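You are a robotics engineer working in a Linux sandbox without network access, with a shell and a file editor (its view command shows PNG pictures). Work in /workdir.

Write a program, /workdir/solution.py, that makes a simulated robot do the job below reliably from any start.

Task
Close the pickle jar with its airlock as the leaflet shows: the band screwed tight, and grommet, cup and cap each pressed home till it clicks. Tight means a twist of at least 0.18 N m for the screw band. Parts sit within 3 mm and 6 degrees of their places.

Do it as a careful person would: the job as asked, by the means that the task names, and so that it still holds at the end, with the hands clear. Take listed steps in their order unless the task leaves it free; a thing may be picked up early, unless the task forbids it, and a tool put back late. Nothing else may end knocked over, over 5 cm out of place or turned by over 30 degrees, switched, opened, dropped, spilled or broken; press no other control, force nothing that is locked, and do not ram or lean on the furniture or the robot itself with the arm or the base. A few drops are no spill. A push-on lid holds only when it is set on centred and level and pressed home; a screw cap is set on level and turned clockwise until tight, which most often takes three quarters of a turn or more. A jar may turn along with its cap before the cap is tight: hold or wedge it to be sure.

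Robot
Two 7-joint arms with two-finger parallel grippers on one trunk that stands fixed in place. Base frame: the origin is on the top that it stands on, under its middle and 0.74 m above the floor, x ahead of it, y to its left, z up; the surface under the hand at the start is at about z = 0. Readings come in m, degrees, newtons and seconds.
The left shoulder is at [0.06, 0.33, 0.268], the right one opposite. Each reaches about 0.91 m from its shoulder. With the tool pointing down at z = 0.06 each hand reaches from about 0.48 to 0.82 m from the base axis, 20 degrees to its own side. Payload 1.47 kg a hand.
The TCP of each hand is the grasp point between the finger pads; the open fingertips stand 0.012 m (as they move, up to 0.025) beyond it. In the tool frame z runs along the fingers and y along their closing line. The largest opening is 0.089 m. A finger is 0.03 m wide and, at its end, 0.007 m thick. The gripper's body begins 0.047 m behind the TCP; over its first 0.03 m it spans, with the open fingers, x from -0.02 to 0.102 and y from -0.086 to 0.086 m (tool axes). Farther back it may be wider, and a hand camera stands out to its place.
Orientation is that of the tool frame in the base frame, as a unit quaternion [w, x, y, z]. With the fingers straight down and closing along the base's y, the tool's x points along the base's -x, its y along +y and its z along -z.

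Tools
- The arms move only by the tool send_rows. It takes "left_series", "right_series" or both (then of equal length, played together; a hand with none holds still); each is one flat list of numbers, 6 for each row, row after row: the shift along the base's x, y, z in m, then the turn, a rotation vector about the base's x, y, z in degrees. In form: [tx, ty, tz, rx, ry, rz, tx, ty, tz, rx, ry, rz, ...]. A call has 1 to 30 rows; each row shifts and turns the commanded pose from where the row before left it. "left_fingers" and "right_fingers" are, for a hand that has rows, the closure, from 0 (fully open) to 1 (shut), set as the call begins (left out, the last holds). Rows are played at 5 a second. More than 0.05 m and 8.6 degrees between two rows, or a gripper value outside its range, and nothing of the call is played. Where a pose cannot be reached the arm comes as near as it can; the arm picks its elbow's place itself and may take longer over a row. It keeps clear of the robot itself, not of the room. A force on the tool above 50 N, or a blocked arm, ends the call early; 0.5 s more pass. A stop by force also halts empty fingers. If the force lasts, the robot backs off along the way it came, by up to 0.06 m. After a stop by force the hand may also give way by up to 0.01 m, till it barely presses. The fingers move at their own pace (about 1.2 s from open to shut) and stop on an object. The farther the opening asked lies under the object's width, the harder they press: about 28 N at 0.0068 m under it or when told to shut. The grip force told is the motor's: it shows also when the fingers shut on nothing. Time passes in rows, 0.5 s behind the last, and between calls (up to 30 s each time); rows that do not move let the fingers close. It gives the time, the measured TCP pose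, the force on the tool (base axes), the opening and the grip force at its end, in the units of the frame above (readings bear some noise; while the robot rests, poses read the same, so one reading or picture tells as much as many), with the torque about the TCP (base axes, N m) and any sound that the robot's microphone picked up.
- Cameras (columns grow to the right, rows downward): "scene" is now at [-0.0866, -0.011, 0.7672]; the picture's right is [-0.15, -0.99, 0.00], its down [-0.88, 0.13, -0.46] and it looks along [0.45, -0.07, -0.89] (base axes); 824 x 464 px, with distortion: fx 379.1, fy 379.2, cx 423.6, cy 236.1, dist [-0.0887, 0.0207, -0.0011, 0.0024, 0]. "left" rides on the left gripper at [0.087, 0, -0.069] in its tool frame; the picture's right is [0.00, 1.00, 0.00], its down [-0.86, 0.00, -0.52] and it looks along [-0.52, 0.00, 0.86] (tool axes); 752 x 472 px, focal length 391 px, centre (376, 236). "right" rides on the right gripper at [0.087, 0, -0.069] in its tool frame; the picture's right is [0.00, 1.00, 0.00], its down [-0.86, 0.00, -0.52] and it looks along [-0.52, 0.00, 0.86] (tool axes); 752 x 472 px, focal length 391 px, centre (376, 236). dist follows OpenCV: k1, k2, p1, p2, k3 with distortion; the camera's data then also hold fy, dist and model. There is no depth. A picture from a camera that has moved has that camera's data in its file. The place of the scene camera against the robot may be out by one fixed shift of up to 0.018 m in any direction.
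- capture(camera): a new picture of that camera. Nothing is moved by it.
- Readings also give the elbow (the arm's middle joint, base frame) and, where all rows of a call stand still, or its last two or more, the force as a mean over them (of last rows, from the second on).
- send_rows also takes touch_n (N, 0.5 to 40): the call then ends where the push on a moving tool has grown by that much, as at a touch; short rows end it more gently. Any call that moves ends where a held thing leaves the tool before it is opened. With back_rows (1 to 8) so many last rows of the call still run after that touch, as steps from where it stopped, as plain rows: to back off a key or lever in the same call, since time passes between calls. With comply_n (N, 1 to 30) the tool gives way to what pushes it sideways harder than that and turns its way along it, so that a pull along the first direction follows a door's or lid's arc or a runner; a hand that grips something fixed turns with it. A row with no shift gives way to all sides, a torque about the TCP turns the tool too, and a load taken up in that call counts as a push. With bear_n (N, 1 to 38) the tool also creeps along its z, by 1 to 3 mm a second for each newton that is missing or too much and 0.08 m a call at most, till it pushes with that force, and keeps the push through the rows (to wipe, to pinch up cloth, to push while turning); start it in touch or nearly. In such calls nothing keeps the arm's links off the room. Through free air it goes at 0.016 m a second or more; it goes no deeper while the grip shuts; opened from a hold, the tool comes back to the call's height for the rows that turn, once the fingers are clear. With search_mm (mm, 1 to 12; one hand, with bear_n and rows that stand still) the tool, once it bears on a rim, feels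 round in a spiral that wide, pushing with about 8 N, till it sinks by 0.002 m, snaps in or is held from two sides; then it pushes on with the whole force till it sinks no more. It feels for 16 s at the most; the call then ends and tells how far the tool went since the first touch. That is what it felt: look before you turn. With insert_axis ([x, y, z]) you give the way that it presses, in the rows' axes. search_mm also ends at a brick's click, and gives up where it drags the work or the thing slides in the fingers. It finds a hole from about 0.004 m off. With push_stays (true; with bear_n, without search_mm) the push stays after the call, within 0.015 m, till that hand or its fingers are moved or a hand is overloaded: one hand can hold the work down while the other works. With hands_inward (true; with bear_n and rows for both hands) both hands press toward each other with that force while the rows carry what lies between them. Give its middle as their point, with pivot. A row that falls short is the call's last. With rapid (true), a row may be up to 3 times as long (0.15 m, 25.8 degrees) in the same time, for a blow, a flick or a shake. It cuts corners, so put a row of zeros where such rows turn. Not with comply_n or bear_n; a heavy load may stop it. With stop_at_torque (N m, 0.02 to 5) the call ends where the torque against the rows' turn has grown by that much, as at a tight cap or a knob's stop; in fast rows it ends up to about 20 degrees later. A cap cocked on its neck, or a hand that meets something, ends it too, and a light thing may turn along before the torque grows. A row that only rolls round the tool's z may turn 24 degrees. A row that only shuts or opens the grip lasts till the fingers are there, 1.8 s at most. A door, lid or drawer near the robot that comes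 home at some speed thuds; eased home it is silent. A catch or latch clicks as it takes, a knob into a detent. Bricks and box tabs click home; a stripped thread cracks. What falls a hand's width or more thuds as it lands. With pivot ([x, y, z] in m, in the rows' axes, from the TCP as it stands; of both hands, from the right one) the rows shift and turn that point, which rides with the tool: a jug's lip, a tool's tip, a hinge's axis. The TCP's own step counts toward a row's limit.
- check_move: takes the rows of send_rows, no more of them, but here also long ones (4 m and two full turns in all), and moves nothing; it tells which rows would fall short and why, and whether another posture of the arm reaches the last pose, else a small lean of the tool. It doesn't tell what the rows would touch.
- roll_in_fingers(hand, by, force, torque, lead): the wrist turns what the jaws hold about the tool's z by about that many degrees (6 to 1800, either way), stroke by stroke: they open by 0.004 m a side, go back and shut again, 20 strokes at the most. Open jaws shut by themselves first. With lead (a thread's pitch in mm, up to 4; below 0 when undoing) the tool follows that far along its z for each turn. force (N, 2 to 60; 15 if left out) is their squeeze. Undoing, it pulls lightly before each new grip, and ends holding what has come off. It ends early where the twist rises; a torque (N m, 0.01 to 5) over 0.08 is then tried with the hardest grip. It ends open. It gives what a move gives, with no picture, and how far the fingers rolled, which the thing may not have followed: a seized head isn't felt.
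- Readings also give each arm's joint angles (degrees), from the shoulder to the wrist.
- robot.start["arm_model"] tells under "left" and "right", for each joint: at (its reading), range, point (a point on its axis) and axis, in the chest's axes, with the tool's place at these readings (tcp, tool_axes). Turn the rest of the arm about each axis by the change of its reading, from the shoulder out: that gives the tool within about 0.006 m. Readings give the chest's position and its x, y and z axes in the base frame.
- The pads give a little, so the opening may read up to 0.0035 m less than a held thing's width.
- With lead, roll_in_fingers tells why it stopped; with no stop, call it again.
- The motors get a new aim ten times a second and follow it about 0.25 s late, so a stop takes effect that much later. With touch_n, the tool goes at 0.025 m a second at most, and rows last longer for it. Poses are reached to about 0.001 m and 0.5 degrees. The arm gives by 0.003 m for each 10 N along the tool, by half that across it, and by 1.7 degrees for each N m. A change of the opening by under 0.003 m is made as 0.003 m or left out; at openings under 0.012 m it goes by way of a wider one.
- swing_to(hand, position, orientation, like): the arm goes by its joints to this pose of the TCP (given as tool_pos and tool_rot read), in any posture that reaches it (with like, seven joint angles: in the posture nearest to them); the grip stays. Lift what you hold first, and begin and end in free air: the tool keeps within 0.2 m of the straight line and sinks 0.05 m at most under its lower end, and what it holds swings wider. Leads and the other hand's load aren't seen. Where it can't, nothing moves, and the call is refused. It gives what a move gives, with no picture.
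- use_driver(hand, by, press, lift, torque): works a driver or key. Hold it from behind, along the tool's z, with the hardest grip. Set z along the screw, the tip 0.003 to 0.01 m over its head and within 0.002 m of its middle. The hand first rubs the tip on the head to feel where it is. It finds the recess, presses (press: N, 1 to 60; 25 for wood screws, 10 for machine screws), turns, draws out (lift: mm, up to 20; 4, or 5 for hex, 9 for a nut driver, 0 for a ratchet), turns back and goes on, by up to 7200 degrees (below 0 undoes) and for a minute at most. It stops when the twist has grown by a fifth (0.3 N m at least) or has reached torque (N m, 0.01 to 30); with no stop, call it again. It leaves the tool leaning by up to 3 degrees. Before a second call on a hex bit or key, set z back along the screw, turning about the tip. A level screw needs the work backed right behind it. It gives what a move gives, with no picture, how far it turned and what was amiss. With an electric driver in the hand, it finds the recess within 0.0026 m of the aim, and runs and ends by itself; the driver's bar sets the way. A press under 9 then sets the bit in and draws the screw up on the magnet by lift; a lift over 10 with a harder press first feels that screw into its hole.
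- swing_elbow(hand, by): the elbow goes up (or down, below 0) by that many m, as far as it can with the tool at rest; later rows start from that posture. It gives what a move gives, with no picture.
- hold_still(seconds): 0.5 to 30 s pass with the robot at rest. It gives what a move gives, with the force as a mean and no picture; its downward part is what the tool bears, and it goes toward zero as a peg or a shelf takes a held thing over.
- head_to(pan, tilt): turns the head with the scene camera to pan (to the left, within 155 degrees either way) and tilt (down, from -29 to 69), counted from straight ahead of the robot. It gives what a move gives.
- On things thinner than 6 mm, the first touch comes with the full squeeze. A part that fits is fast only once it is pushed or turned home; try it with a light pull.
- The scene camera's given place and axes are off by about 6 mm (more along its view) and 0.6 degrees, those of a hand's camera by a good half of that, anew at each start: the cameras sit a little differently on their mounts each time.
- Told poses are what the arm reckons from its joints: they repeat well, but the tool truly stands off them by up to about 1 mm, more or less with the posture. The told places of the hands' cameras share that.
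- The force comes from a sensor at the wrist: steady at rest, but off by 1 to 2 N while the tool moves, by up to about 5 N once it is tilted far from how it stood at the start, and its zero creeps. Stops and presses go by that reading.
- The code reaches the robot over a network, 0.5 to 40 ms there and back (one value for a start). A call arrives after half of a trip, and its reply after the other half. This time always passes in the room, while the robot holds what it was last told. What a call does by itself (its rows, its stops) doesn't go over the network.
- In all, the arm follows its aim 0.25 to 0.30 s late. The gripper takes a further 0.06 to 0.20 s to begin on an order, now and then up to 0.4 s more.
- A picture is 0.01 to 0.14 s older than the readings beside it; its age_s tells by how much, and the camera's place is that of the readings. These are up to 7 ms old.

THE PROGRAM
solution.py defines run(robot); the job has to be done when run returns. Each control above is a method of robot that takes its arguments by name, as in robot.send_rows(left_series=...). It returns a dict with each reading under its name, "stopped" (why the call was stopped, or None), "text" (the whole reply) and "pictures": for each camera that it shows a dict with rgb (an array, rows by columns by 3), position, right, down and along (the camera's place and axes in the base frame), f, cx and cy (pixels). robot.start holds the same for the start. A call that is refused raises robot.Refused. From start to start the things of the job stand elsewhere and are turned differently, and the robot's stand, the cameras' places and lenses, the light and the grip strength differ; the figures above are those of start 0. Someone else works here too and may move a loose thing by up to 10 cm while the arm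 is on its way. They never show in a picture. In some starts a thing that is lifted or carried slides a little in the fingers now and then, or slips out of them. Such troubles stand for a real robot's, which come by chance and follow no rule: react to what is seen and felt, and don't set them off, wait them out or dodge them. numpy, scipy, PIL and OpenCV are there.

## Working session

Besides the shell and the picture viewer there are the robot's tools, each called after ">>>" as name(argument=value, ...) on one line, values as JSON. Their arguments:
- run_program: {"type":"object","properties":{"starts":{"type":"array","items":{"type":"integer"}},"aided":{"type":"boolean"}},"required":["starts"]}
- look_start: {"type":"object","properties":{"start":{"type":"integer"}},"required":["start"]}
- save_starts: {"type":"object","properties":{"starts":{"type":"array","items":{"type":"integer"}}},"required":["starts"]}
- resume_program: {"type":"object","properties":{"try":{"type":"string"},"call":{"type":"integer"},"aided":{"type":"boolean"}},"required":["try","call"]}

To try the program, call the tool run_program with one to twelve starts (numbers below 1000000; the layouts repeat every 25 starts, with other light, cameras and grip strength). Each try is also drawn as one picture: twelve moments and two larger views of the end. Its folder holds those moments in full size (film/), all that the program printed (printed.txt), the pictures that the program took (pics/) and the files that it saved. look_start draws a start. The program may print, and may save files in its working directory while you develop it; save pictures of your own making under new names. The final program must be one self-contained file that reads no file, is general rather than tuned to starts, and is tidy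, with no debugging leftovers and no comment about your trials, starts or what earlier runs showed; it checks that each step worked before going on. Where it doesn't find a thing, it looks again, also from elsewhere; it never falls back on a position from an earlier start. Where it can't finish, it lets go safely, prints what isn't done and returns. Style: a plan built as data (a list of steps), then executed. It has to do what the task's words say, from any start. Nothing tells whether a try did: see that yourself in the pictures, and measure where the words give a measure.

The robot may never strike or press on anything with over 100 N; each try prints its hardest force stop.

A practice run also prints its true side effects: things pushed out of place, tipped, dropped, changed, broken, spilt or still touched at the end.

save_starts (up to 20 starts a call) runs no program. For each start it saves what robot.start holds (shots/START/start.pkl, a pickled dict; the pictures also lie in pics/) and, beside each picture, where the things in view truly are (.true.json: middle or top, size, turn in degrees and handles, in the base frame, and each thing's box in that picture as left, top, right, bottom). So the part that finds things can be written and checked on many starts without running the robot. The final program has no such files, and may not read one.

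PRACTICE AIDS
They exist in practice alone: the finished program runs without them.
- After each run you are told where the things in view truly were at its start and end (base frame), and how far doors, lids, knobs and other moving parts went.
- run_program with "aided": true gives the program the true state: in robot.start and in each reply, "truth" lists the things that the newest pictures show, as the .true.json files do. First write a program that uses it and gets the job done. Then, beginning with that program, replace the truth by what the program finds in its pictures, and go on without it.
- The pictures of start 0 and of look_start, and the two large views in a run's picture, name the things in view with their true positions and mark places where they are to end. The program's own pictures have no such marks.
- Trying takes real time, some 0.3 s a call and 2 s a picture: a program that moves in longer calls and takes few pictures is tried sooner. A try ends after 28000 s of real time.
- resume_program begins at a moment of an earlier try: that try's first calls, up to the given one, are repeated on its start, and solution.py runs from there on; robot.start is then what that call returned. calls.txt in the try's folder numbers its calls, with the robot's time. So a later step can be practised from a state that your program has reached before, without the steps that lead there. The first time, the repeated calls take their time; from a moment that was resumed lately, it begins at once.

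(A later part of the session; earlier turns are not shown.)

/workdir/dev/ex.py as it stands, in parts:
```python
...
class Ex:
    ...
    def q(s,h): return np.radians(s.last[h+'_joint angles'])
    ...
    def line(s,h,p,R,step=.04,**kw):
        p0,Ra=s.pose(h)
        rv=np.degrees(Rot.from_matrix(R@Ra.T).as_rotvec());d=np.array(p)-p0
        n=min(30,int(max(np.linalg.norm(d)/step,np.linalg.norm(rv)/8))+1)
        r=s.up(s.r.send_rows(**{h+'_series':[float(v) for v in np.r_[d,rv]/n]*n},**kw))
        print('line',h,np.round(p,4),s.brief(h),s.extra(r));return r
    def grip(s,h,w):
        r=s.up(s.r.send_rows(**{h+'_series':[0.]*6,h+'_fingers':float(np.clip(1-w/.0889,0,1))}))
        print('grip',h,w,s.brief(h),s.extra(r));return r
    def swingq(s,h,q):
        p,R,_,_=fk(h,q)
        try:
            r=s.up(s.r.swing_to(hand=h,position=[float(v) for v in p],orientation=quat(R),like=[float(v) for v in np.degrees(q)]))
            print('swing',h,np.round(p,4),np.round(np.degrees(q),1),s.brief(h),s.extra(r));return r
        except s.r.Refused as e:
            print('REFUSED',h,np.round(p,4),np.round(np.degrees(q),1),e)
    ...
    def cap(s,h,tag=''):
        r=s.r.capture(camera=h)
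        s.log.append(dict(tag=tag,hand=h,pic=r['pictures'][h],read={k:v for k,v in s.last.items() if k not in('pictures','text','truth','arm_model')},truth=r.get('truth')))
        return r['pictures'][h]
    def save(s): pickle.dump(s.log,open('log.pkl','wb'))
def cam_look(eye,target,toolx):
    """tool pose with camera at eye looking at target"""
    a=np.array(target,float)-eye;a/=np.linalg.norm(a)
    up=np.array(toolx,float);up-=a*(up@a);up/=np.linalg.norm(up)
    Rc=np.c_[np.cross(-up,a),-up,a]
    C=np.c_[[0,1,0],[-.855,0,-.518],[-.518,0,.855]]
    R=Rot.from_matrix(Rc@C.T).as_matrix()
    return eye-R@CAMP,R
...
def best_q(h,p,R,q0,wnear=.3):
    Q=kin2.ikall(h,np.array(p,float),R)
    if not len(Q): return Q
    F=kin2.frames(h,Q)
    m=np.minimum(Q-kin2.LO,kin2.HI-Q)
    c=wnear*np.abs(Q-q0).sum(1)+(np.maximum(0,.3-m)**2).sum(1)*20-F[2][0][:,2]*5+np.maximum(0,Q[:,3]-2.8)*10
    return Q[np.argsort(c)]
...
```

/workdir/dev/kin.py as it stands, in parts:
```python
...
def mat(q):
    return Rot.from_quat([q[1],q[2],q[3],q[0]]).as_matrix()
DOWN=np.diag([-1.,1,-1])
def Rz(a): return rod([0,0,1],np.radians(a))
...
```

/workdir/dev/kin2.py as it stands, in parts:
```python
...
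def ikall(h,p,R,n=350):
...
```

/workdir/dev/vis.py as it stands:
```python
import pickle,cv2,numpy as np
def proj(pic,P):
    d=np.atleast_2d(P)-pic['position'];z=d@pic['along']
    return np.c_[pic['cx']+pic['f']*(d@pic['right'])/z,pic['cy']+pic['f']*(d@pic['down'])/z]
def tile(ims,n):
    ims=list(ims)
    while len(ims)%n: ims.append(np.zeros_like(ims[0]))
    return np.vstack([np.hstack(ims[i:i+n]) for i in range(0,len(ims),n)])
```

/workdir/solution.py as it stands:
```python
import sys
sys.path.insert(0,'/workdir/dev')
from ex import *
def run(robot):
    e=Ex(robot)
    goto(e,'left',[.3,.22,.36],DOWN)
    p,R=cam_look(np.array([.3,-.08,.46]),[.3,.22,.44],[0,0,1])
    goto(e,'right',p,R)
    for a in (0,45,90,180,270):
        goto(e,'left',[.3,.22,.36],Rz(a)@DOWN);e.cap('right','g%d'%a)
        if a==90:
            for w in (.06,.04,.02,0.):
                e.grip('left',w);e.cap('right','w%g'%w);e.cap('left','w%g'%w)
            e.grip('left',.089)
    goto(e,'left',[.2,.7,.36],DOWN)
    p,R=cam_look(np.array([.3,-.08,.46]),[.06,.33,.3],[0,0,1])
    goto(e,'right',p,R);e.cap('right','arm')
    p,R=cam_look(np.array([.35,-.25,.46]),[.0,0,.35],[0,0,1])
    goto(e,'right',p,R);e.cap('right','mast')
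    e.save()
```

View /workdir/tmp/a.png

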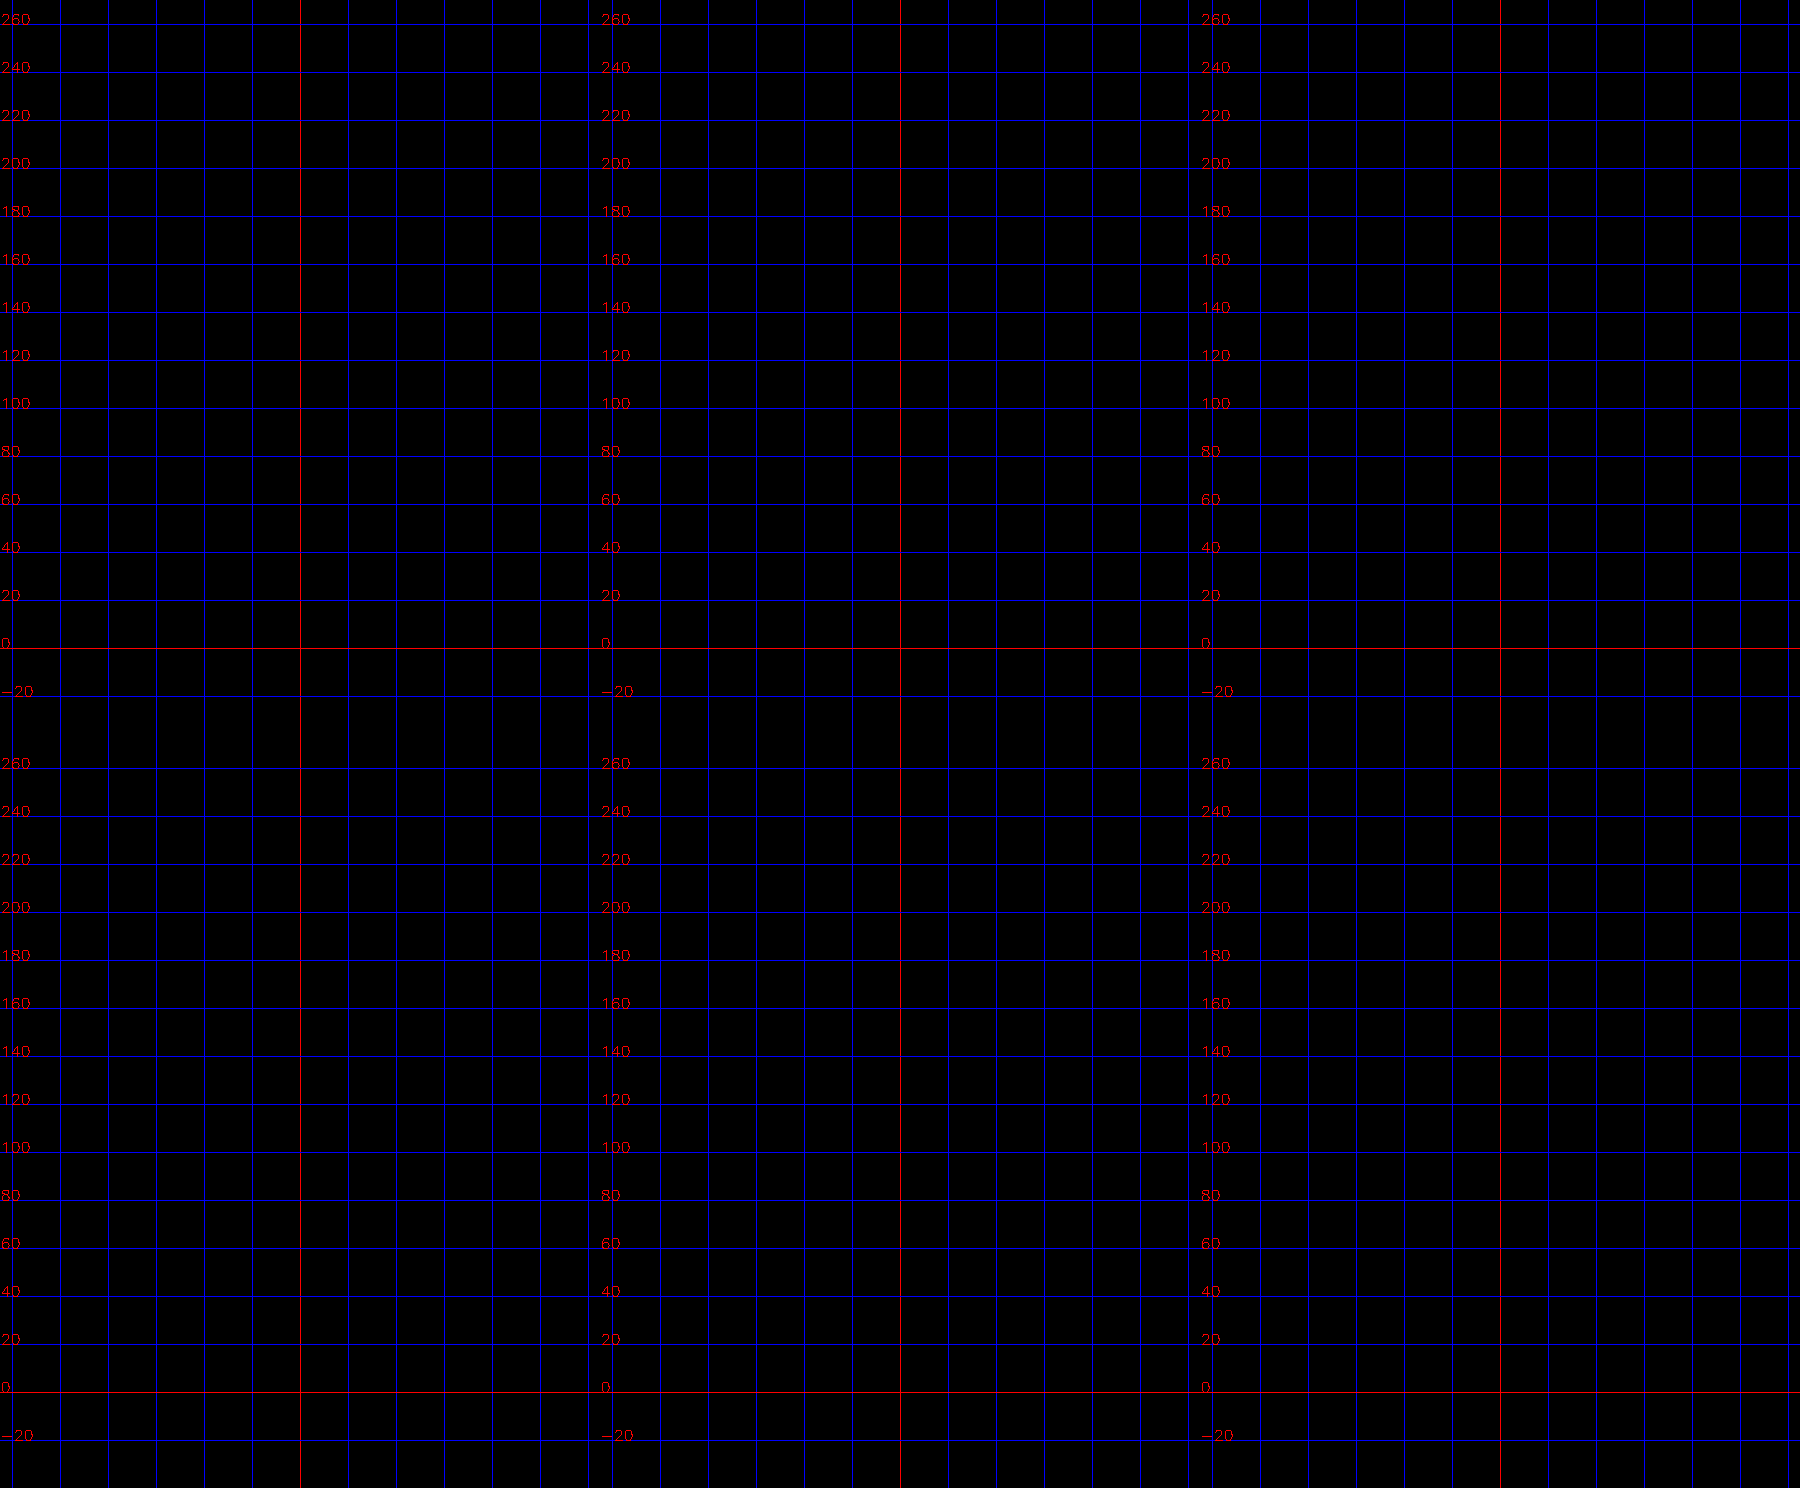

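View /workdir/tmp/b.png

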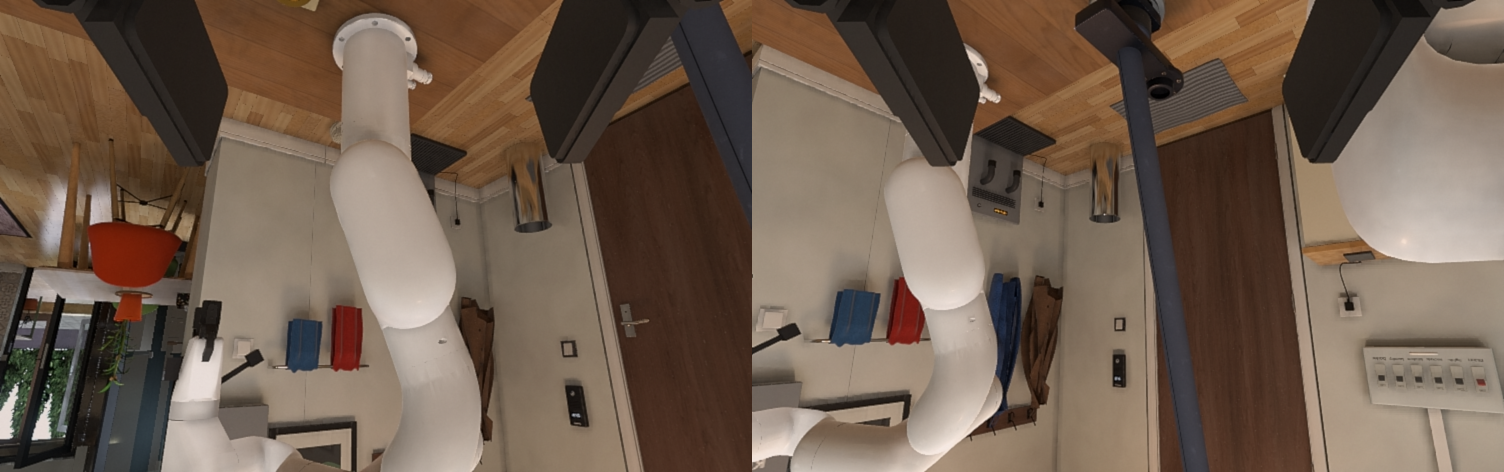

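```bash
cd /workdir; cat >> dev/ex.py <<'E'
def goto(e,h,p,R):
    Q=best_q(h,p,R,e.q(h))
    q0=e.q(h);q=Q[0];n=int(np.abs(q-q0)[:6].max()/.7)+1
    for i in range(1,n+1):
        if not e.swingq(h,q0+(q-q0)*i/n) and i==n: print('FAILED');return False
    return True
E
python3 - <<'E'
s=open('/workdir/solution.py').read()
s=s.replace("[.3,-.08,.46]),[.3,.22,.44]","[.33,-.08,.46]),[.3,.22,.45]").split("    goto(e,'left',[.2,.7")[0]+"    e.save()\n"
open('/workdir/solution.py','w').write(s)
E
```

```text
(no output)
```

>>> run_program(starts=[0], aided=true)

```text
start 0: the program ran to its end; ended at 23 s after 28 calls; force stops 0; side effects: none; picture: runs/007_start0/film.png
truly, at the start (base frame, m): pickle jar middle [0.244, -0.091, 0.07], turned -93.0 degrees; pickle guard middle [0.195, 0.051, 0.021], turned -165.0 degrees; rubber seal middle [0.224, 0.114, 0.014], turned -84.0 degrees; airlock lid middle [0.216, 0.193, 0.019], turned -84.0 degrees; screw band middle [0.208, 0.275, 0.019], turned -84.0 degrees; rubber grommet middle [0.175, -0.224, 0.019], turned -173.0 degrees; airlock cup middle [0.263, -0.328, 0.019], turned -28.0 degrees; vented cap middle [0.264, -0.434, 0.007], turned 2.0 degrees; airlock leaflet middle [0.494, -0.074, 0.133], turned -104.0 degrees; lid board middle [0.22, 0.153, 0.005], turned -84.0 degrees; airlock board middle [0.182, -0.355, 0.012], turned -90.0 degrees
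truly, at the end (base frame, m): pickle jar middle [0.244, -0.091, 0.07], turned -93.0 degrees; pickle guard middle [0.195, 0.051, 0.021], turned -165.0 degrees; rubber seal middle [0.224, 0.114, 0.014], turned -84.0 degrees; airlock lid middle [0.216, 0.193, 0.019], turned -84.0 degrees; screw band middle [0.208, 0.275, 0.019], turned -84.0 degrees; rubber grommet middle [0.175, -0.224, 0.019], turned -173.0 degrees; airlock cup middle [0.263, -0.328, 0.019], turned -28.0 degrees; vented cap middle [0.264, -0.434, 0.007], turned 2.0 degrees; airlock leaflet middle [0.494, -0.074, 0.133], turned -104.0 degrees; lid board middle [0.22, 0.153, 0.005], turned -84.0 degrees
595  0.2976] [-32.4 -21.1  14.2 132.6  44.9  90.1  46.2] t=5.1 p=[0.3986, -0.2598, 0.2973] F=[0.1, -0.3, 0.0] M=[0.04, 0.0, 0.01] w=0.0888 g=0.1 q=[-31.4, -21.1, 13.3, 132.7, 44.7, 89.9, 46.4] stop=None 
swing right [ 0.3566 -0.0585  0.3562] [-13.7 -17.7  16.1 143.6  84.7  97.9 -46.8] t=7.7 p=[0.356, -0.0586, 0.3566] F=[0.1, -0.4, -0.1] M=[0.04, -0.01, -0.01] w=0.0888 g=0.0 q=[-12.1, -17.6, 14.8, 143.5, 84.3, 97.6, -46.7] stop=None 
REFUSED right [0.3198 0.0222 0.4179] [   5.1  -14.4   18.1  154.6  124.5  105.6 -139.9] it found no way there; nothing moved
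FAILED
swing left [0.3  0.22 0.36] [  40.7  -42.    -9.9  130.    -6.6   91.6 -146.9] t=8.4 p=[0.3002, 0.2201, 0.3601] F=[0.1, -0.4, -0.1] M=[0.07, 0.02, -0.01] w=0.0888 g=0.1 q=[40.7, -42.2, -10.0, 130.2, -6.7, 91.4, -146.9] stop=None 
swing left [0.3  0.22 0.36] [  40.9  -42.   -10.1  130.    -6.7   91.6 -101.8] t=10.0 p=[0.3003, 0.2199, 0.3601] F=[0.0, -0.3, 0.0] M=[0.04, 0.0, -0.01] w=0.0888 g=0.0 q=[39.9, -42.0, -9.4, 130.1, -6.4, 91.4, -102.2] stop=None 
swing left [0.3  0.22 0.36] [ 39.3 -41.9  -9.1 130.   -6.1  91.5 -57.7] t=11.6 p=[0.3001, 0.2201, 0.3603] F=[0.0, -0.6, -0.2] M=[0.09, 0.01, -0.01] w=0.0888 g=0.0 q=[38.5, -41.8, -8.6, 130.0, -5.8, 91.4, -58.0] stop=None 
grip left 0.06 t=13.0 p=[0.3001, 0.2201, 0.3603] F=[-0.1, -0.6, -0.2] M=[0.09, 0.0, -0.01] w=0.0599 g=0.0 q=[38.5, -41.8, -8.6, 130.1, -5.8, 91.4, -58.1] stop=None 
grip left 0.04 t=14.2 p=[0.3001, 0.2201, 0.3602] F=[0.1, -0.6, -0.1] M=[0.09, 0.02, 0.0] w=0.04 g=0.0 q=[38.5, -41.8, -8.6, 130.1, -5.8, 91.4, -58.1] stop=None 
grip left 0.02 t=15.4 p=[0.3001, 0.2201, 0.3602] F=[0.0, -0.5, -0.2] M=[0.08, 0.01, -0.01] w=0.0199 g=0.0 q=[38.5, -41.8, -8.6, 130.1, -5.8, 91.4, -58.1] stop=None 
grip left 0.0 t=16.5 p=[0.3001, 0.2201, 0.3602] F=[0.0, -0.6, -0.1] M=[0.09, 0.01, 0.0] w=0.0 g=22.3 q=[38.5, -41.8, -8.6, 130.1, -5.8, 91.4, -58.1] stop=None 
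grip left 0.089 t=18.5 p=[0.3001, 0.22, 0.3602] F=[0.0, -0.6, -0.1] M=[0.08, 0.0, 0.0] w=0.0888 g=0.1 q=[38.5, -41.8, -8.6, 130.1, -5.8, 91.4, -58.1] stop=None 
swing left [0.3  0.22 0.36] [ 37.9 -41.7  -8.2 130.   -5.5  91.4  31.6] t=21.0 p=[0.3003, 0.2201, 0.3599] F=[0.1, -0.4, 0.0] M=[0.06, 0.0, 0.0] w=0.0888 g=0.0 q=[37.8, -41.7, -8.3, 130.0, -5.4, 91.4, 31.5] stop=None 
swing left [0.3  0.22 0.36] [ 38.4 -41.8  -8.5 130.   -5.7  91.4 121.8] t=23.5 p=[0.3001, 0.2201, 0.3601] F=[0.2, -0.4, -0.3] M=[0.06, 0.02, -0.01] w=0.0888 g=0.1 q=[34.0, -41.5, -5.9, 130.1, -3.8, 91.1, 119.6] stop=None
```

```bash
cd /workdir; head -6 runs/007_start0/printed.txt | cut -c1-300
```

```text
swing left [0.3622 0.0956 0.3487] [  42.8  -18.8   -2.8  116.1   -3.5   82.4 -138.8] t=1.4 p=[0.3622, 0.0955, 0.3492] F=[-0.1, -0.5, -0.2] M=[0.06, -0.01, 0.0] w=0.0888 g=0.1 q=[42.5, -18.8, -2.5, 116.1, -3.5, 82.4, -138.7] stop=None 
swing left [0.3  0.22 0.36] [  40.7  -42.    -9.9  130.    -6.6   91.6 -146.9] t=2.6 p=[0.2999, 0.2202, 0.3601] F=[-0.1, -0.4, -0.4] M=[0.05, -0.01, -0.02] w=0.0888 g=0.0 q=[40.7, -42.4, -10.0, 130.3, -6.7, 91.3, -146.8] stop=None 
swing right [ 0.3989 -0.2595  0.2976] [-32.4 -21.1  14.2 132.6  44.9  90.1  46.2] t=5.1 p=[0.3986, -0.2598, 0.2973] F=[0.1, -0.3, 0.0] M=[0.04, 0.0, 0.01] w=0.0888 g=0.1 q=[-31.4, -21.1, 13.3, 132.7, 44.7, 89.9, 46.4] stop=None 
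swing right [ 0.3566 -0.0585  0.3562] [-13.7 -17.7  16.1 143.6  84.7  97.9 -46.8] t=7.7 p=[0.356, -0.0586, 0.3566] F=[0.1, -0.4, -0.1] M=[0.04, -0.01, -0.01] w=0.0888 g=0.0 q=[-12.1, -17.6, 14.8, 143.5, 84.3, 97.6, -46.7] stop=None 
REFUSED right [0.3198 0.0222 0.4179] [   5.1  -14.4   18.1  154.6  124.5  105.6 -139.9] it found no way there; nothing moved
FAILED
```

```bash
cd /workdir; cat > solution.py <<'E'
import sys
sys.path.insert(0,'/workdir/dev')
from ex import *
def run(robot):
    e=Ex(robot)
    goto(e,'left',[.3,.27,.36],DOWN)
    p,R=cam_look(np.array([.33,-.08,.46]),[.3,.22,.45],[0,0,1])
    goto(e,'right',p-[0,.1,0],R)
    print(robot.check_move(right_series=[0,.02,0,0,0,0]*16)['text'])
    e.line('right',p,R)
    e.line('left',[.3,.22,.36],DOWN)
    q=e.q('right');q[6]+=.05;e.swingq('right',q)
    q[6]-=.05;e.swingq('right',q)
    for a in (0,45,90,135,180,225,270):
        e.line('left',[.3,.22,.36],Rz(a)@DOWN);e.cap('right','g%d'%a)
        if a==90:
            for w in (.06,.04,.02,0.):
                e.grip('left',w);e.cap('right','w%g'%w);e.cap('left','w%g'%w)
            e.grip('left',.089)
    e.save()
E
```

```text
(no output)
```

>>> run_program(starts=[0], aided=true)

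```text
start 0: the program ran to its end; ended at 33 s after 37 calls; force stops 0; side effects: none; picture: runs/008_start0/film.png
truly, at the start (base frame, m): pickle jar middle [0.244, -0.091, 0.07], turned -93.0 degrees; pickle guard middle [0.195, 0.051, 0.021], turned -165.0 degrees; rubber seal middle [0.224, 0.114, 0.014], turned -84.0 degrees; airlock lid middle [0.216, 0.193, 0.019], turned -84.0 degrees; screw band middle [0.208, 0.275, 0.019], turned -84.0 degrees; rubber grommet middle [0.175, -0.224, 0.019], turned -173.0 degrees; airlock cup middle [0.263, -0.328, 0.019], turned -28.0 degrees; vented cap middle [0.264, -0.434, 0.007], turned 2.0 degrees; airlock leaflet middle [0.494, -0.074, 0.133], turned -104.0 degrees; lid board middle [0.22, 0.153, 0.005], turned -84.0 degrees; airlock board middle [0.182, -0.355, 0.012], turned -90.0 degrees
truly, at the end (base frame, m): pickle jar middle [0.244, -0.091, 0.07], turned -93.0 degrees; pickle guard middle [0.195, 0.051, 0.021], turned -165.0 degrees; rubber seal middle [0.224, 0.114, 0.014], turned -84.0 degrees; airlock lid middle [0.216, 0.193, 0.019], turned -84.0 degrees; screw band middle [0.208, 0.275, 0.019], turned -84.0 degrees; rubber grommet middle [0.175, -0.224, 0.019], turned -173.0 degrees; airlock cup middle [0.263, -0.328, 0.019], turned -28.0 degrees; vented cap middle [0.264, -0.434, 0.007], turned 2.0 degrees; lid board middle [0.22, 0.153, 0.005], turned -84.0 degrees; airlock leaflet middle [0.494, -0.074, 0.133], turned -104.0 degrees
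 
swing right [0.3201 0.0218 0.4176] [  -8.2  -16.3   31.   155.2  127.   108.5 -134.9] t=13.8 p=[0.3199, 0.022, 0.4177] F=[0.2, -0.3, -0.1] M=[0.0, -0.04, 0.03] w=0.0888 g=0.1 q=[-7.8, -16.3, 30.8, 155.3, 127.2, 108.5, -135.0] stop=None 
swing right [0.3201 0.0218 0.4176] [  -8.2  -16.3   31.   155.2  127.   108.5 -137.8] t=14.6 p=[0.3202, 0.022, 0.4176] F=[0.1, -0.3, -0.1] M=[-0.01, -0.02, -0.01] w=0.0888 g=0.2 q=[-8.0, -16.2, 30.9, 155.2, 127.2, 108.5, -137.7] stop=None 
line left [0.3  0.22 0.36] t=15.4 p=[0.3008, 0.2206, 0.3603] F=[-0.2, -0.6, -0.1] M=[0.09, -0.03, -0.01] w=0.0888 g=0.1 q=[33.9, -41.3, -5.9, 129.9, -3.9, 91.3, -150.6] stop=None 
line left [0.3  0.22 0.36] t=17.1 p=[0.3002, 0.2194, 0.3599] F=[0.0, -0.5, -0.1] M=[0.08, 0.0, -0.01] w=0.0888 g=0.0 q=[20.5, -41.2, 2.5, 130.2, 1.8, 90.9, -112.5] stop=None 
line left [0.3  0.22 0.36] t=18.9 p=[0.3, 0.22, 0.3597] F=[-0.1, -0.6, -0.3] M=[0.09, -0.02, -0.01] w=0.0888 g=0.1 q=[8.4, -42.2, 10.1, 130.1, 6.6, 91.4, -73.6] stop=None 
grip left 0.06 t=20.2 p=[0.3, 0.22, 0.3598] F=[-0.2, -0.5, 0.0] M=[0.08, -0.03, -0.01] w=0.0599 g=0.1 q=[8.5, -42.1, 10.1, 130.1, 6.5, 91.4, -73.8] stop=None 
grip left 0.04 t=21.4 p=[0.3, 0.22, 0.3598] F=[-0.2, -0.6, 0.0] M=[0.1, -0.03, -0.02] w=0.04 g=0.1 q=[8.5, -42.1, 10.1, 130.1, 6.5, 91.4, -73.8] stop=None 
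grip left 0.02 t=22.6 p=[0.3, 0.22, 0.3598] F=[-0.3, -0.6, -0.1] M=[0.1, -0.04, -0.02] w=0.0199 g=0.0 q=[8.5, -42.1, 10.1, 130.1, 6.5, 91.4, -73.8] stop=None 
grip left 0.0 t=23.7 p=[0.3, 0.22, 0.3598] F=[-0.3, -0.6, -0.1] M=[0.09, -0.04, -0.01] w=0.0 g=22.8 q=[8.5, -42.1, 10.1, 130.1, 6.5, 91.4, -73.8] stop=None 
grip left 0.089 t=25.7 p=[0.3, 0.22, 0.3598] F=[-0.2, -0.5, 0.0] M=[0.08, -0.02, -0.01] w=0.0888 g=0.1 q=[8.5, -42.1, 10.1, 130.1, 6.5, 91.4, -73.8] stop=None 
line left [0.3  0.22 0.36] t=27.4 p=[0.3001, 0.22, 0.3599] F=[0.1, -0.3, -0.2] M=[0.04, 0.02, -0.01] w=0.0888 g=0.0 q=[-5.1, -44.3, 17.9, 129.7, 12.6, 93.0, -36.5] stop=None 
line left [0.3  0.22 0.36] t=29.2 p=[0.3003, 0.2203, 0.3601] F=[0.0, -0.6, -0.2] M=[0.09, 0.0, -0.01] w=0.0888 g=0.1 q=[-18.7, -48.1, 25.0, 129.2, 18.6, 95.6, 0.6] stop=None 
line left [0.3  0.22 0.36] t=31.0 p=[0.2996, 0.2199, 0.36] F=[-0.1, -0.4, -0.2] M=[0.07, -0.02, 0.0] w=0.0888 g=0.0 q=[-33.3, -53.8, 31.4, 128.1, 25.1, 100.4, 36.1] stop=None 
line left [0.3  0.22 0.36] t=32.7 p=[0.3001, 0.22, 0.3602] F=[-0.2, -0.1, 0.0] M=[0.02, -0.03, -0.01] w=0.0888 g=0.1 q=[-46.8, -60.9, 35.2, 126.9, 31.4, 106.3, 71.8] stop=None
```

```bash
cd /workdir; head -12 runs/008_start0/printed.txt | cut -c1-700; cd dev;  python3 -c "
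from vis import *
from kin import *
L=pickle.load(open('../runs/008_start0/log.pkl','rb'))
ims=[]
for l in L:
    if l['hand']!='right' or l['tag'] not in('g0','g90','w0.04','g180','g270','w0'):continue
    p=np.array(l['read']['left_tool_pos']);R=mat(l['read']['left_tool_rot'])
    xs,zs=np.meshgrid(np.arange(-.125,.125,.001/2.4),np.arange(.27,-.04,-.001/2.4))
    uv=proj(l['pic'],np.c_[p[0]+xs.ravel(),p[1]+0*xs.ravel(),p[2]+zs.ravel()]).astype(np.float32).reshape(xs.shape+(2,))
    im=cv2.remap(l['pic']['rgb'][:,:,::-1],uv[...,0],uv[...,1],cv2.INTER_CUBIC)
    im=(255*(im/255.)**.6).astype(np.uint8)
    for x in range(-120,121,20): cv2.line(im,(int((x+125)*2.4),0),(int((x+125)*2.4),2000),(255,0,0) if x else (0,0,255),1)
    for z in range(-20,270,20): cv2.line(im,(0,int((270-z)*2.4)),(2000,int((270-z)*2.4)),(255,0,0) if z else (0,0,255),1);cv2.putText(im,str(z),(0,int((270-z)*2.4)),0,.5,(0,0,255))
    ims.append(im)
cv2.imwrite('../tmp/a.png',tile(ims,3))
"
```

```text
swing left [0.3745 0.1284 0.3521] [  37.5  -20.4   -2.6  117.    -3.5   83.2 -143.8] t=2.0 p=[0.3744, 0.1276, 0.3521] F=[0.1, -0.5, -0.1] M=[0.07, 0.02, -0.02] w=0.0888 g=0.1 q=[37.6, -20.4, -2.5, 117.0, -3.6, 83.1, -143.7] stop=None 
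swing left [0.3  0.27 0.36] [  30.1  -45.3   -9.5  131.7   -6.7   93.2 -156.9] t=3.3 p=[0.3, 0.2697, 0.3606] F=[-0.1, -0.2, 0.0] M=[0.03, -0.01, -0.01] w=0.0888 g=0.0 q=[31.7, -45.6, -10.4, 131.7, -7.4, 93.2, -156.0] stop=None 
swing right [ 0.3679 -0.3014  0.287 ] [-38.6 -22.7  12.9 134.4  39.7  94.7  47.9] t=5.8 p=[0.3678, -0.3009, 0.2871] F=[0.1, -0.2, 0.1] M=[0.02, 0.0, 0.0] w=0.0888 g=0.0 q=[-38.4, -22.8, 12.9, 134.3, 39.6, 94.7, 48.1] stop=None 
swing right [ 0.339  -0.133   0.3409] [-26.  -21.1  13.6 147.2  74.4 107.  -43.5] t=8.3 p=[0.3393, -0.1327, 0.3412] F=[0.4, -0.3, -0.1] M=[0.05, -0.02, 0.04] w=0.0888 g=0.2 q=[-25.2, -21.1, 13.0, 147.2, 74.3, 106.7, -43.5] stop=None 
REFUSED right [ 0.3198 -0.0778  0.4179] [ -13.5  -19.4   14.3  160.   109.   119.3 -134.9] it found no way there; nothing moved
FAILED
every row is in reach
line right [0.3198 0.0222 0.4179] t=11.3 p=[0.3196, 0.0217, 0.4178] F=[0.2, -0.3, -0.1] M=[0.02, -0.04, 0.02] w=0.0888 g=0.0 q=[-8.2, -16.3, 31.0, 155.2, 126.9, 108.7, -137.9] stop=None 
line left [0.3  0.22 0.36] t=13.1 p=[0.2996, 0.2206, 0.3592] F=[0.0, -0.6, -0.2] M=[0.09, 0.01, 0.0] w=0.0888 g=0.1 q=[33.9, -41.5, -5.8, 130.2, -3.9, 91.2, -150.5] stop=None 
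swing right [0.3201 0.0218 0.4176] [  -8.2  -16.3   31.   155.2  127.   108.5 -134.9] t=13.8 p=[0.3199, 0.022, 0.4177] F=[0.2, -0.3, -0.1] M=[0.0, -0.04, 0.03] w=0.0888 g=0.1 q=[-7.8, -16.3, 30.8, 155.3, 127.2, 108.5, -135.0] stop=None 
swing right [0.3201 0.0218 0.4176] [  -8.2  -16.3   31.   155.2  127.   108.5 -137.8] t=14.6 p=[0.3202, 0.022, 0.4176] F=[0.1, -0.3, -0.1] M=[-0.01, -0.02, -0.01] w=0.0888 g=0.2 q=[-8.0, -16.2, 30.9, 155.2, 127.2, 108.5, -137.7] stop=None 
line left [0.3  0.22 0.36] t=15.4 p=[0.3008, 0.2206, 0.3603] F=[-0.2, -0.6, -0.1] M=[0.09, -0.03, -0.01] w=0.0888 g=0.1 q=[33.9, -41.3, -5.9, 129.9, -3.9, 91.3, -150.6] stop=None 
```

View /workdir/tmp/a.png

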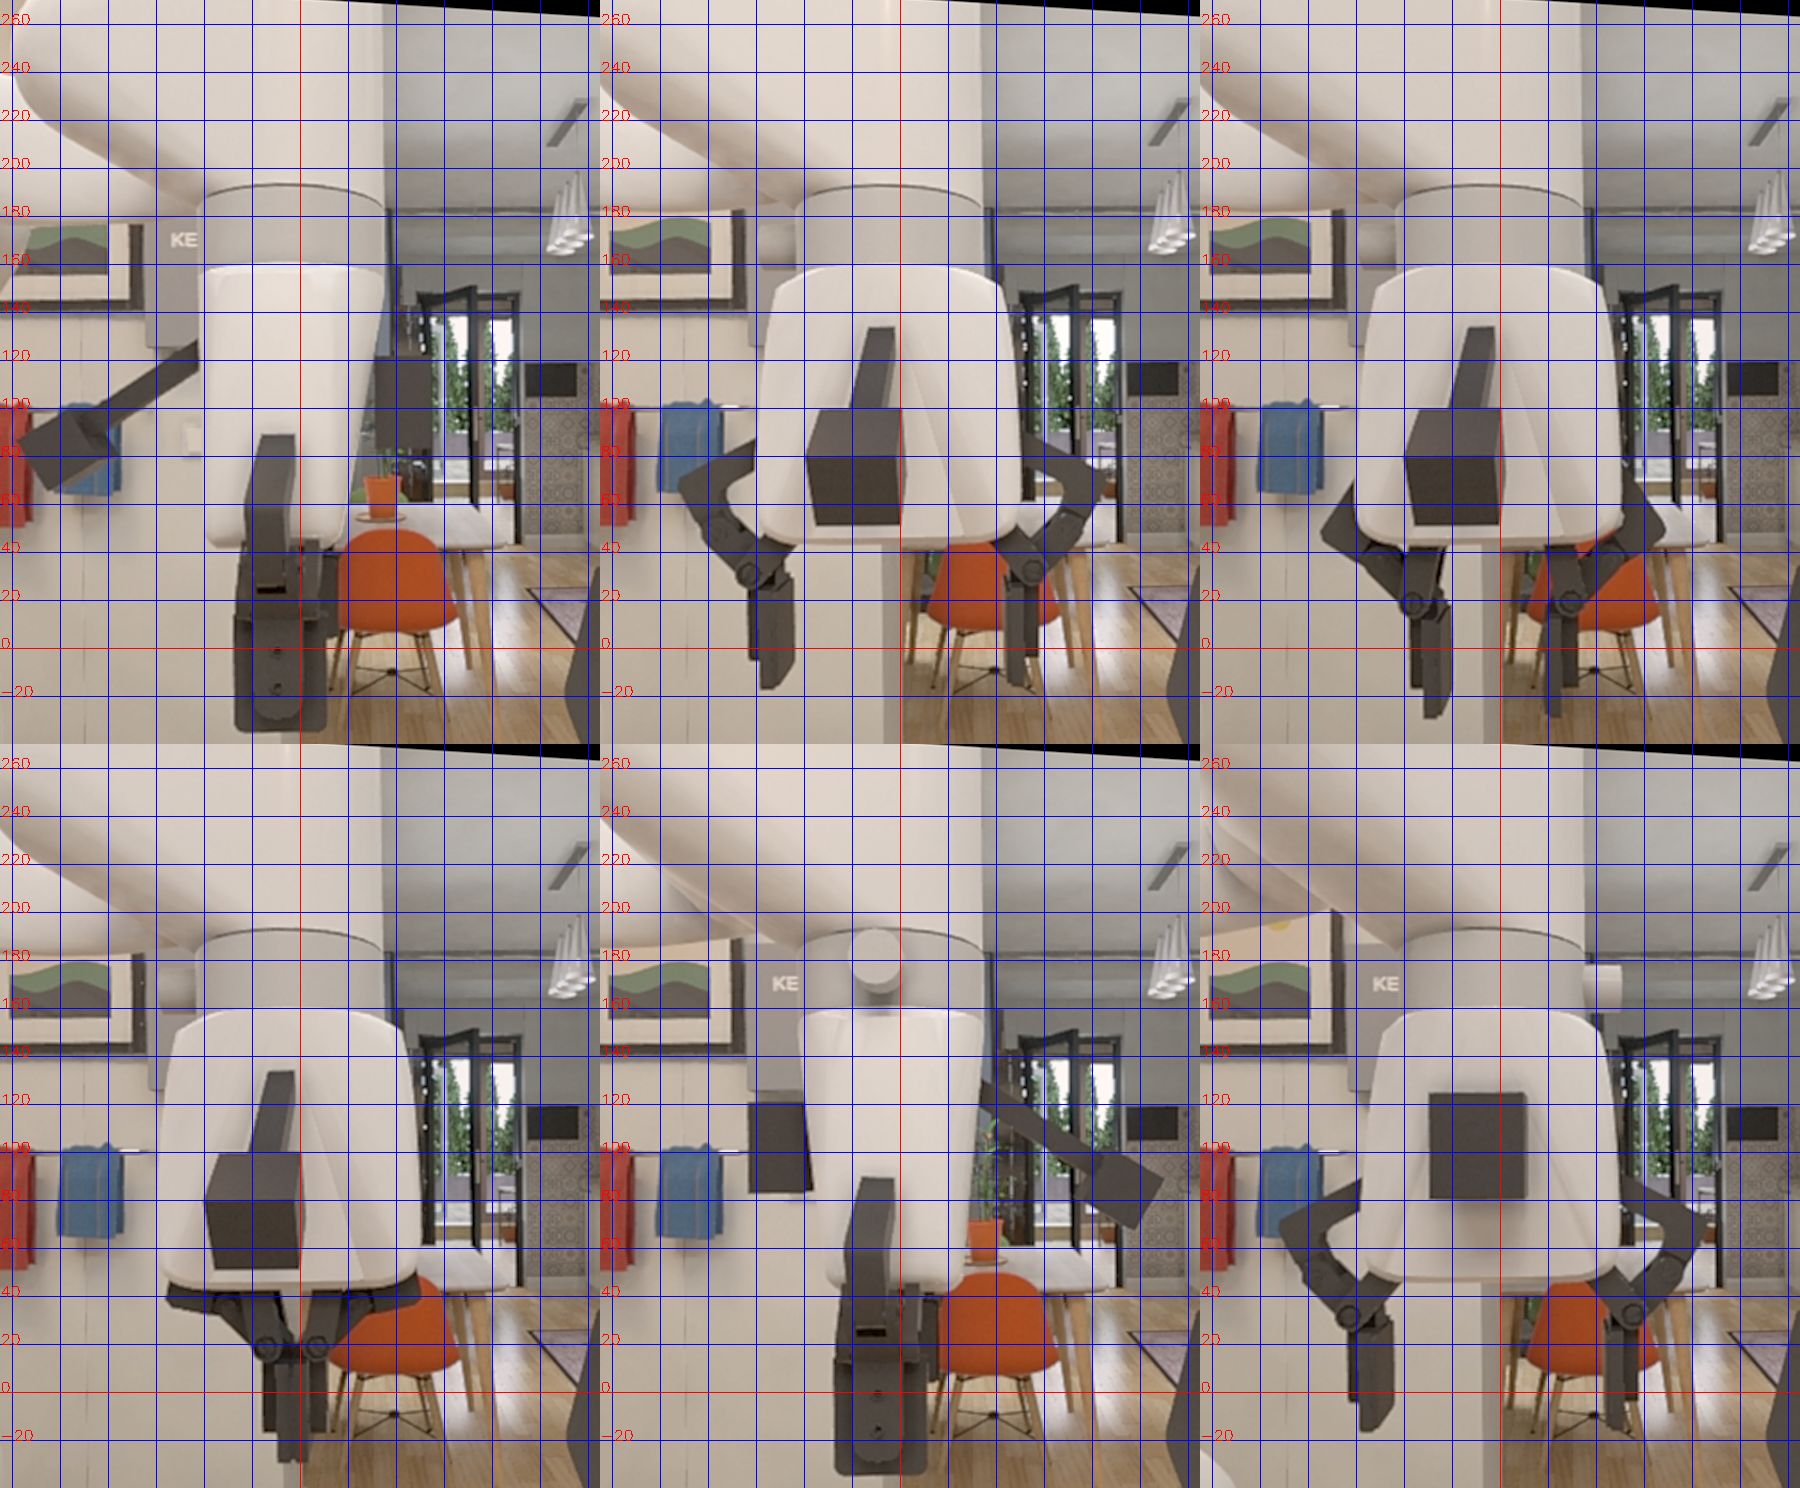

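```bash
cd /workdir
cat > solution.py <<'E'
import sys
sys.path.insert(0,'/workdir/dev')
from ex import *
import io,contextlib
def run(robot):
    e=Ex(robot);rng=np.random.default_rng(0);h='right';rec=[];chk=[]
    def sw(q):
        q0=e.q(h)
        with contextlib.redirect_stdout(io.StringIO()): r=e.swingq(h,q)
        rec.append((q0,q,None if r is None else e.q(h),e.last['stopped']));return r is not None
    def pose(r,z,yaw): return np.array([.06,-.33-r,z]),Rz(yaw)@DOWN
    def planar(p,R,flip):
        Q=kin2.ikall(h,p,R)
        Q=Q[(np.abs(Q[:,4])>np.pi/2)==flip]
        if not len(Q): return None
        c=np.abs(Q[:,2])+np.abs(Q[:,0]+np.pi/2)
        return Q[np.argmin(c)] if c.min()<1.5 else None
    for flip in (False,True):
        for yaw in (-90,0,90,180,-135):
            for z in (.06,.2):
                q=planar(*pose(.36,z,yaw),flip)
                if q is None: print('none',flip,yaw,z);continue
                if not sw(q):
                    qm=planar(*pose(.36,.3,yaw),flip)
                    if qm is not None: sw(qm)
                    if not sw(q): print('cannot',flip,yaw,z,np.degrees(q).round());continue
                t=robot.check_move(right_series=[0,.01,0,0,0,0]*28)['text']
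                lim=None
                for r in np.arange(.32,.07,-.03):
                    q=planar(*pose(r,z,yaw),flip)
                    if q is None or not sw(q): break
                    lim=r
                print(flip,yaw,z,'swing to r',lim,np.degrees(e.q(h)).round(),'refused',None if q is None else np.degrees(q).round(),t[22:200])
    pickle.dump(rec,open('rec.pkl','wb'))
E
```

```text
(no output)
```

>>> run_program(starts=[0], aided=true)

```text
start 0: the program ran to its end; ended at 147 s after 107 calls; force stops 0; side effects: none; picture: runs/009_start0/film.png
truly, at the start (base frame, m): pickle jar middle [0.244, -0.091, 0.07], turned -93.0 degrees; pickle guard middle [0.195, 0.051, 0.021], turned -165.0 degrees; rubber seal middle [0.224, 0.114, 0.014], turned -84.0 degrees; airlock lid middle [0.216, 0.193, 0.019], turned -84.0 degrees; screw band middle [0.208, 0.275, 0.019], turned -84.0 degrees; rubber grommet middle [0.175, -0.224, 0.019], turned -173.0 degrees; airlock cup middle [0.263, -0.328, 0.019], turned -28.0 degrees; vented cap middle [0.264, -0.434, 0.007], turned 2.0 degrees; airlock leaflet middle [0.494, -0.074, 0.133], turned -104.0 degrees; lid board middle [0.22, 0.153, 0.005], turned -84.0 degrees; airlock board middle [0.182, -0.355, 0.012], turned -90.0 degrees
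truly, at the end (base frame, m): pickle jar middle [0.244, -0.091, 0.07], turned -93.0 degrees; pickle guard middle [0.195, 0.051, 0.021], turned -165.0 degrees; rubber seal middle [0.224, 0.114, 0.014], turned -84.0 degrees; airlock lid middle [0.216, 0.193, 0.019], turned -84.0 degrees; screw band middle [0.208, 0.275, 0.019], turned -84.0 degrees; rubber grommet middle [0.175, -0.224, 0.019], turned -173.0 degrees; airlock cup middle [0.263, -0.328, 0.019], turned -28.0 degrees; airlock leaflet middle [0.494, -0.074, 0.133], turned -104.0 degrees; lid board middle [0.22, 0.153, 0.005], turned -84.0 degrees; airlock board middle [0.182, -0.355, 0.012], turned -90.0 degrees
 would meet the robot's body; short by 0.005 m and 0.0 degrees; no clear posture reaches the last pose from here
True -90 0.2 swing to r None [ -70.   10.  -22.  110. -176.  -60.   -5.] refused None short: row 18, 19, 20, 21, 22, 23, 24, 25, 26, 27, 28 (row 18: the arm would meet the robot's body; short by 0.006 m and 0.0 degrees; no clear posture reaches the last pose from 
True 0 0.06 swing to r 0.26000000000000006 [-111.    7.   23.  141.  175.  -33.  -84.] refused None short: row 18, 19, 20, 21, 22, 23, 24, 25, 26, 27, 28 (row 18: the arm would meet the robot's body; short by 0.009 m and 0.0 degrees; no clear posture reaches the last pose from 
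True 0 0.2 swing to r None [-109.   10.   22.  110.  176.  -60.  -86.] refused None short: row 14, 15, 16, 17, 18, 19, 20, 21, 22, 23, 24, 25, 26, 27, 28 (row 14: the arm would meet the robot's body; short by 0.008 m and 0.0 degrees; no clear posture reaches the
True 90 0.06 swing to r 0.26000000000000006 [-111.    7.   23.  141.  174.  -33. -174.] refused None short: row 18, 19, 20, 21, 22, 23, 24, 25, 26, 27, 28 (row 18: the arm would meet the robot's body; short by 0.009 m and 0.0 degrees; no clear posture reaches the last pose from 
True 90 0.2 swing to r None [-110.   10.   23.  110.  175.  -61. -175.] refused None short: row 17, 18, 19, 20, 21, 22, 23, 24, 25, 26, 27, 28 (row 17: the arm would meet the robot's body; short by 0.009 m and 0.0 degrees; no clear posture reaches the last pose f
True 180 0.06 swing to r 0.26000000000000006 [ -67.    7.  -26.  141. -174.  -33.   83.] refused None short: row 22, 23, 24, 25, 26, 27, 28 (row 22: the arm would meet the robot's body; short by 0.01 m and 0.0 degrees; no clear posture reaches the last pose from here)
True 180 0.2 swing to r None [ -65.   10.  -28.  110. -174.  -60.   84.] refused None short: row 20, 21, 22, 23, 24, 25, 26, 27, 28 (row 20: the arm would meet the robot's body; short by 0.006 m and 0.0 degrees; no clear posture reaches the last pose from here)
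True -135 0.06 swing to r 0.26000000000000006 [ -67.    7.  -25.  141. -174.  -33.   38.] refused None short: row 25, 26, 27, 28 (row 25: the arm would meet the robot's body; short by 0.01 m and 0.0 degrees; no clear posture reaches the last pose from here)
True -135 0.2 swing to r None [ -66.   10.  -27.  110. -174.  -60.   40.] refused None short: row 24, 25, 26, 27, 28 (row 24: the arm would meet the robot's body; short by 0.009 m and 0.0 degrees; no clear posture reaches the last pose from here)
```

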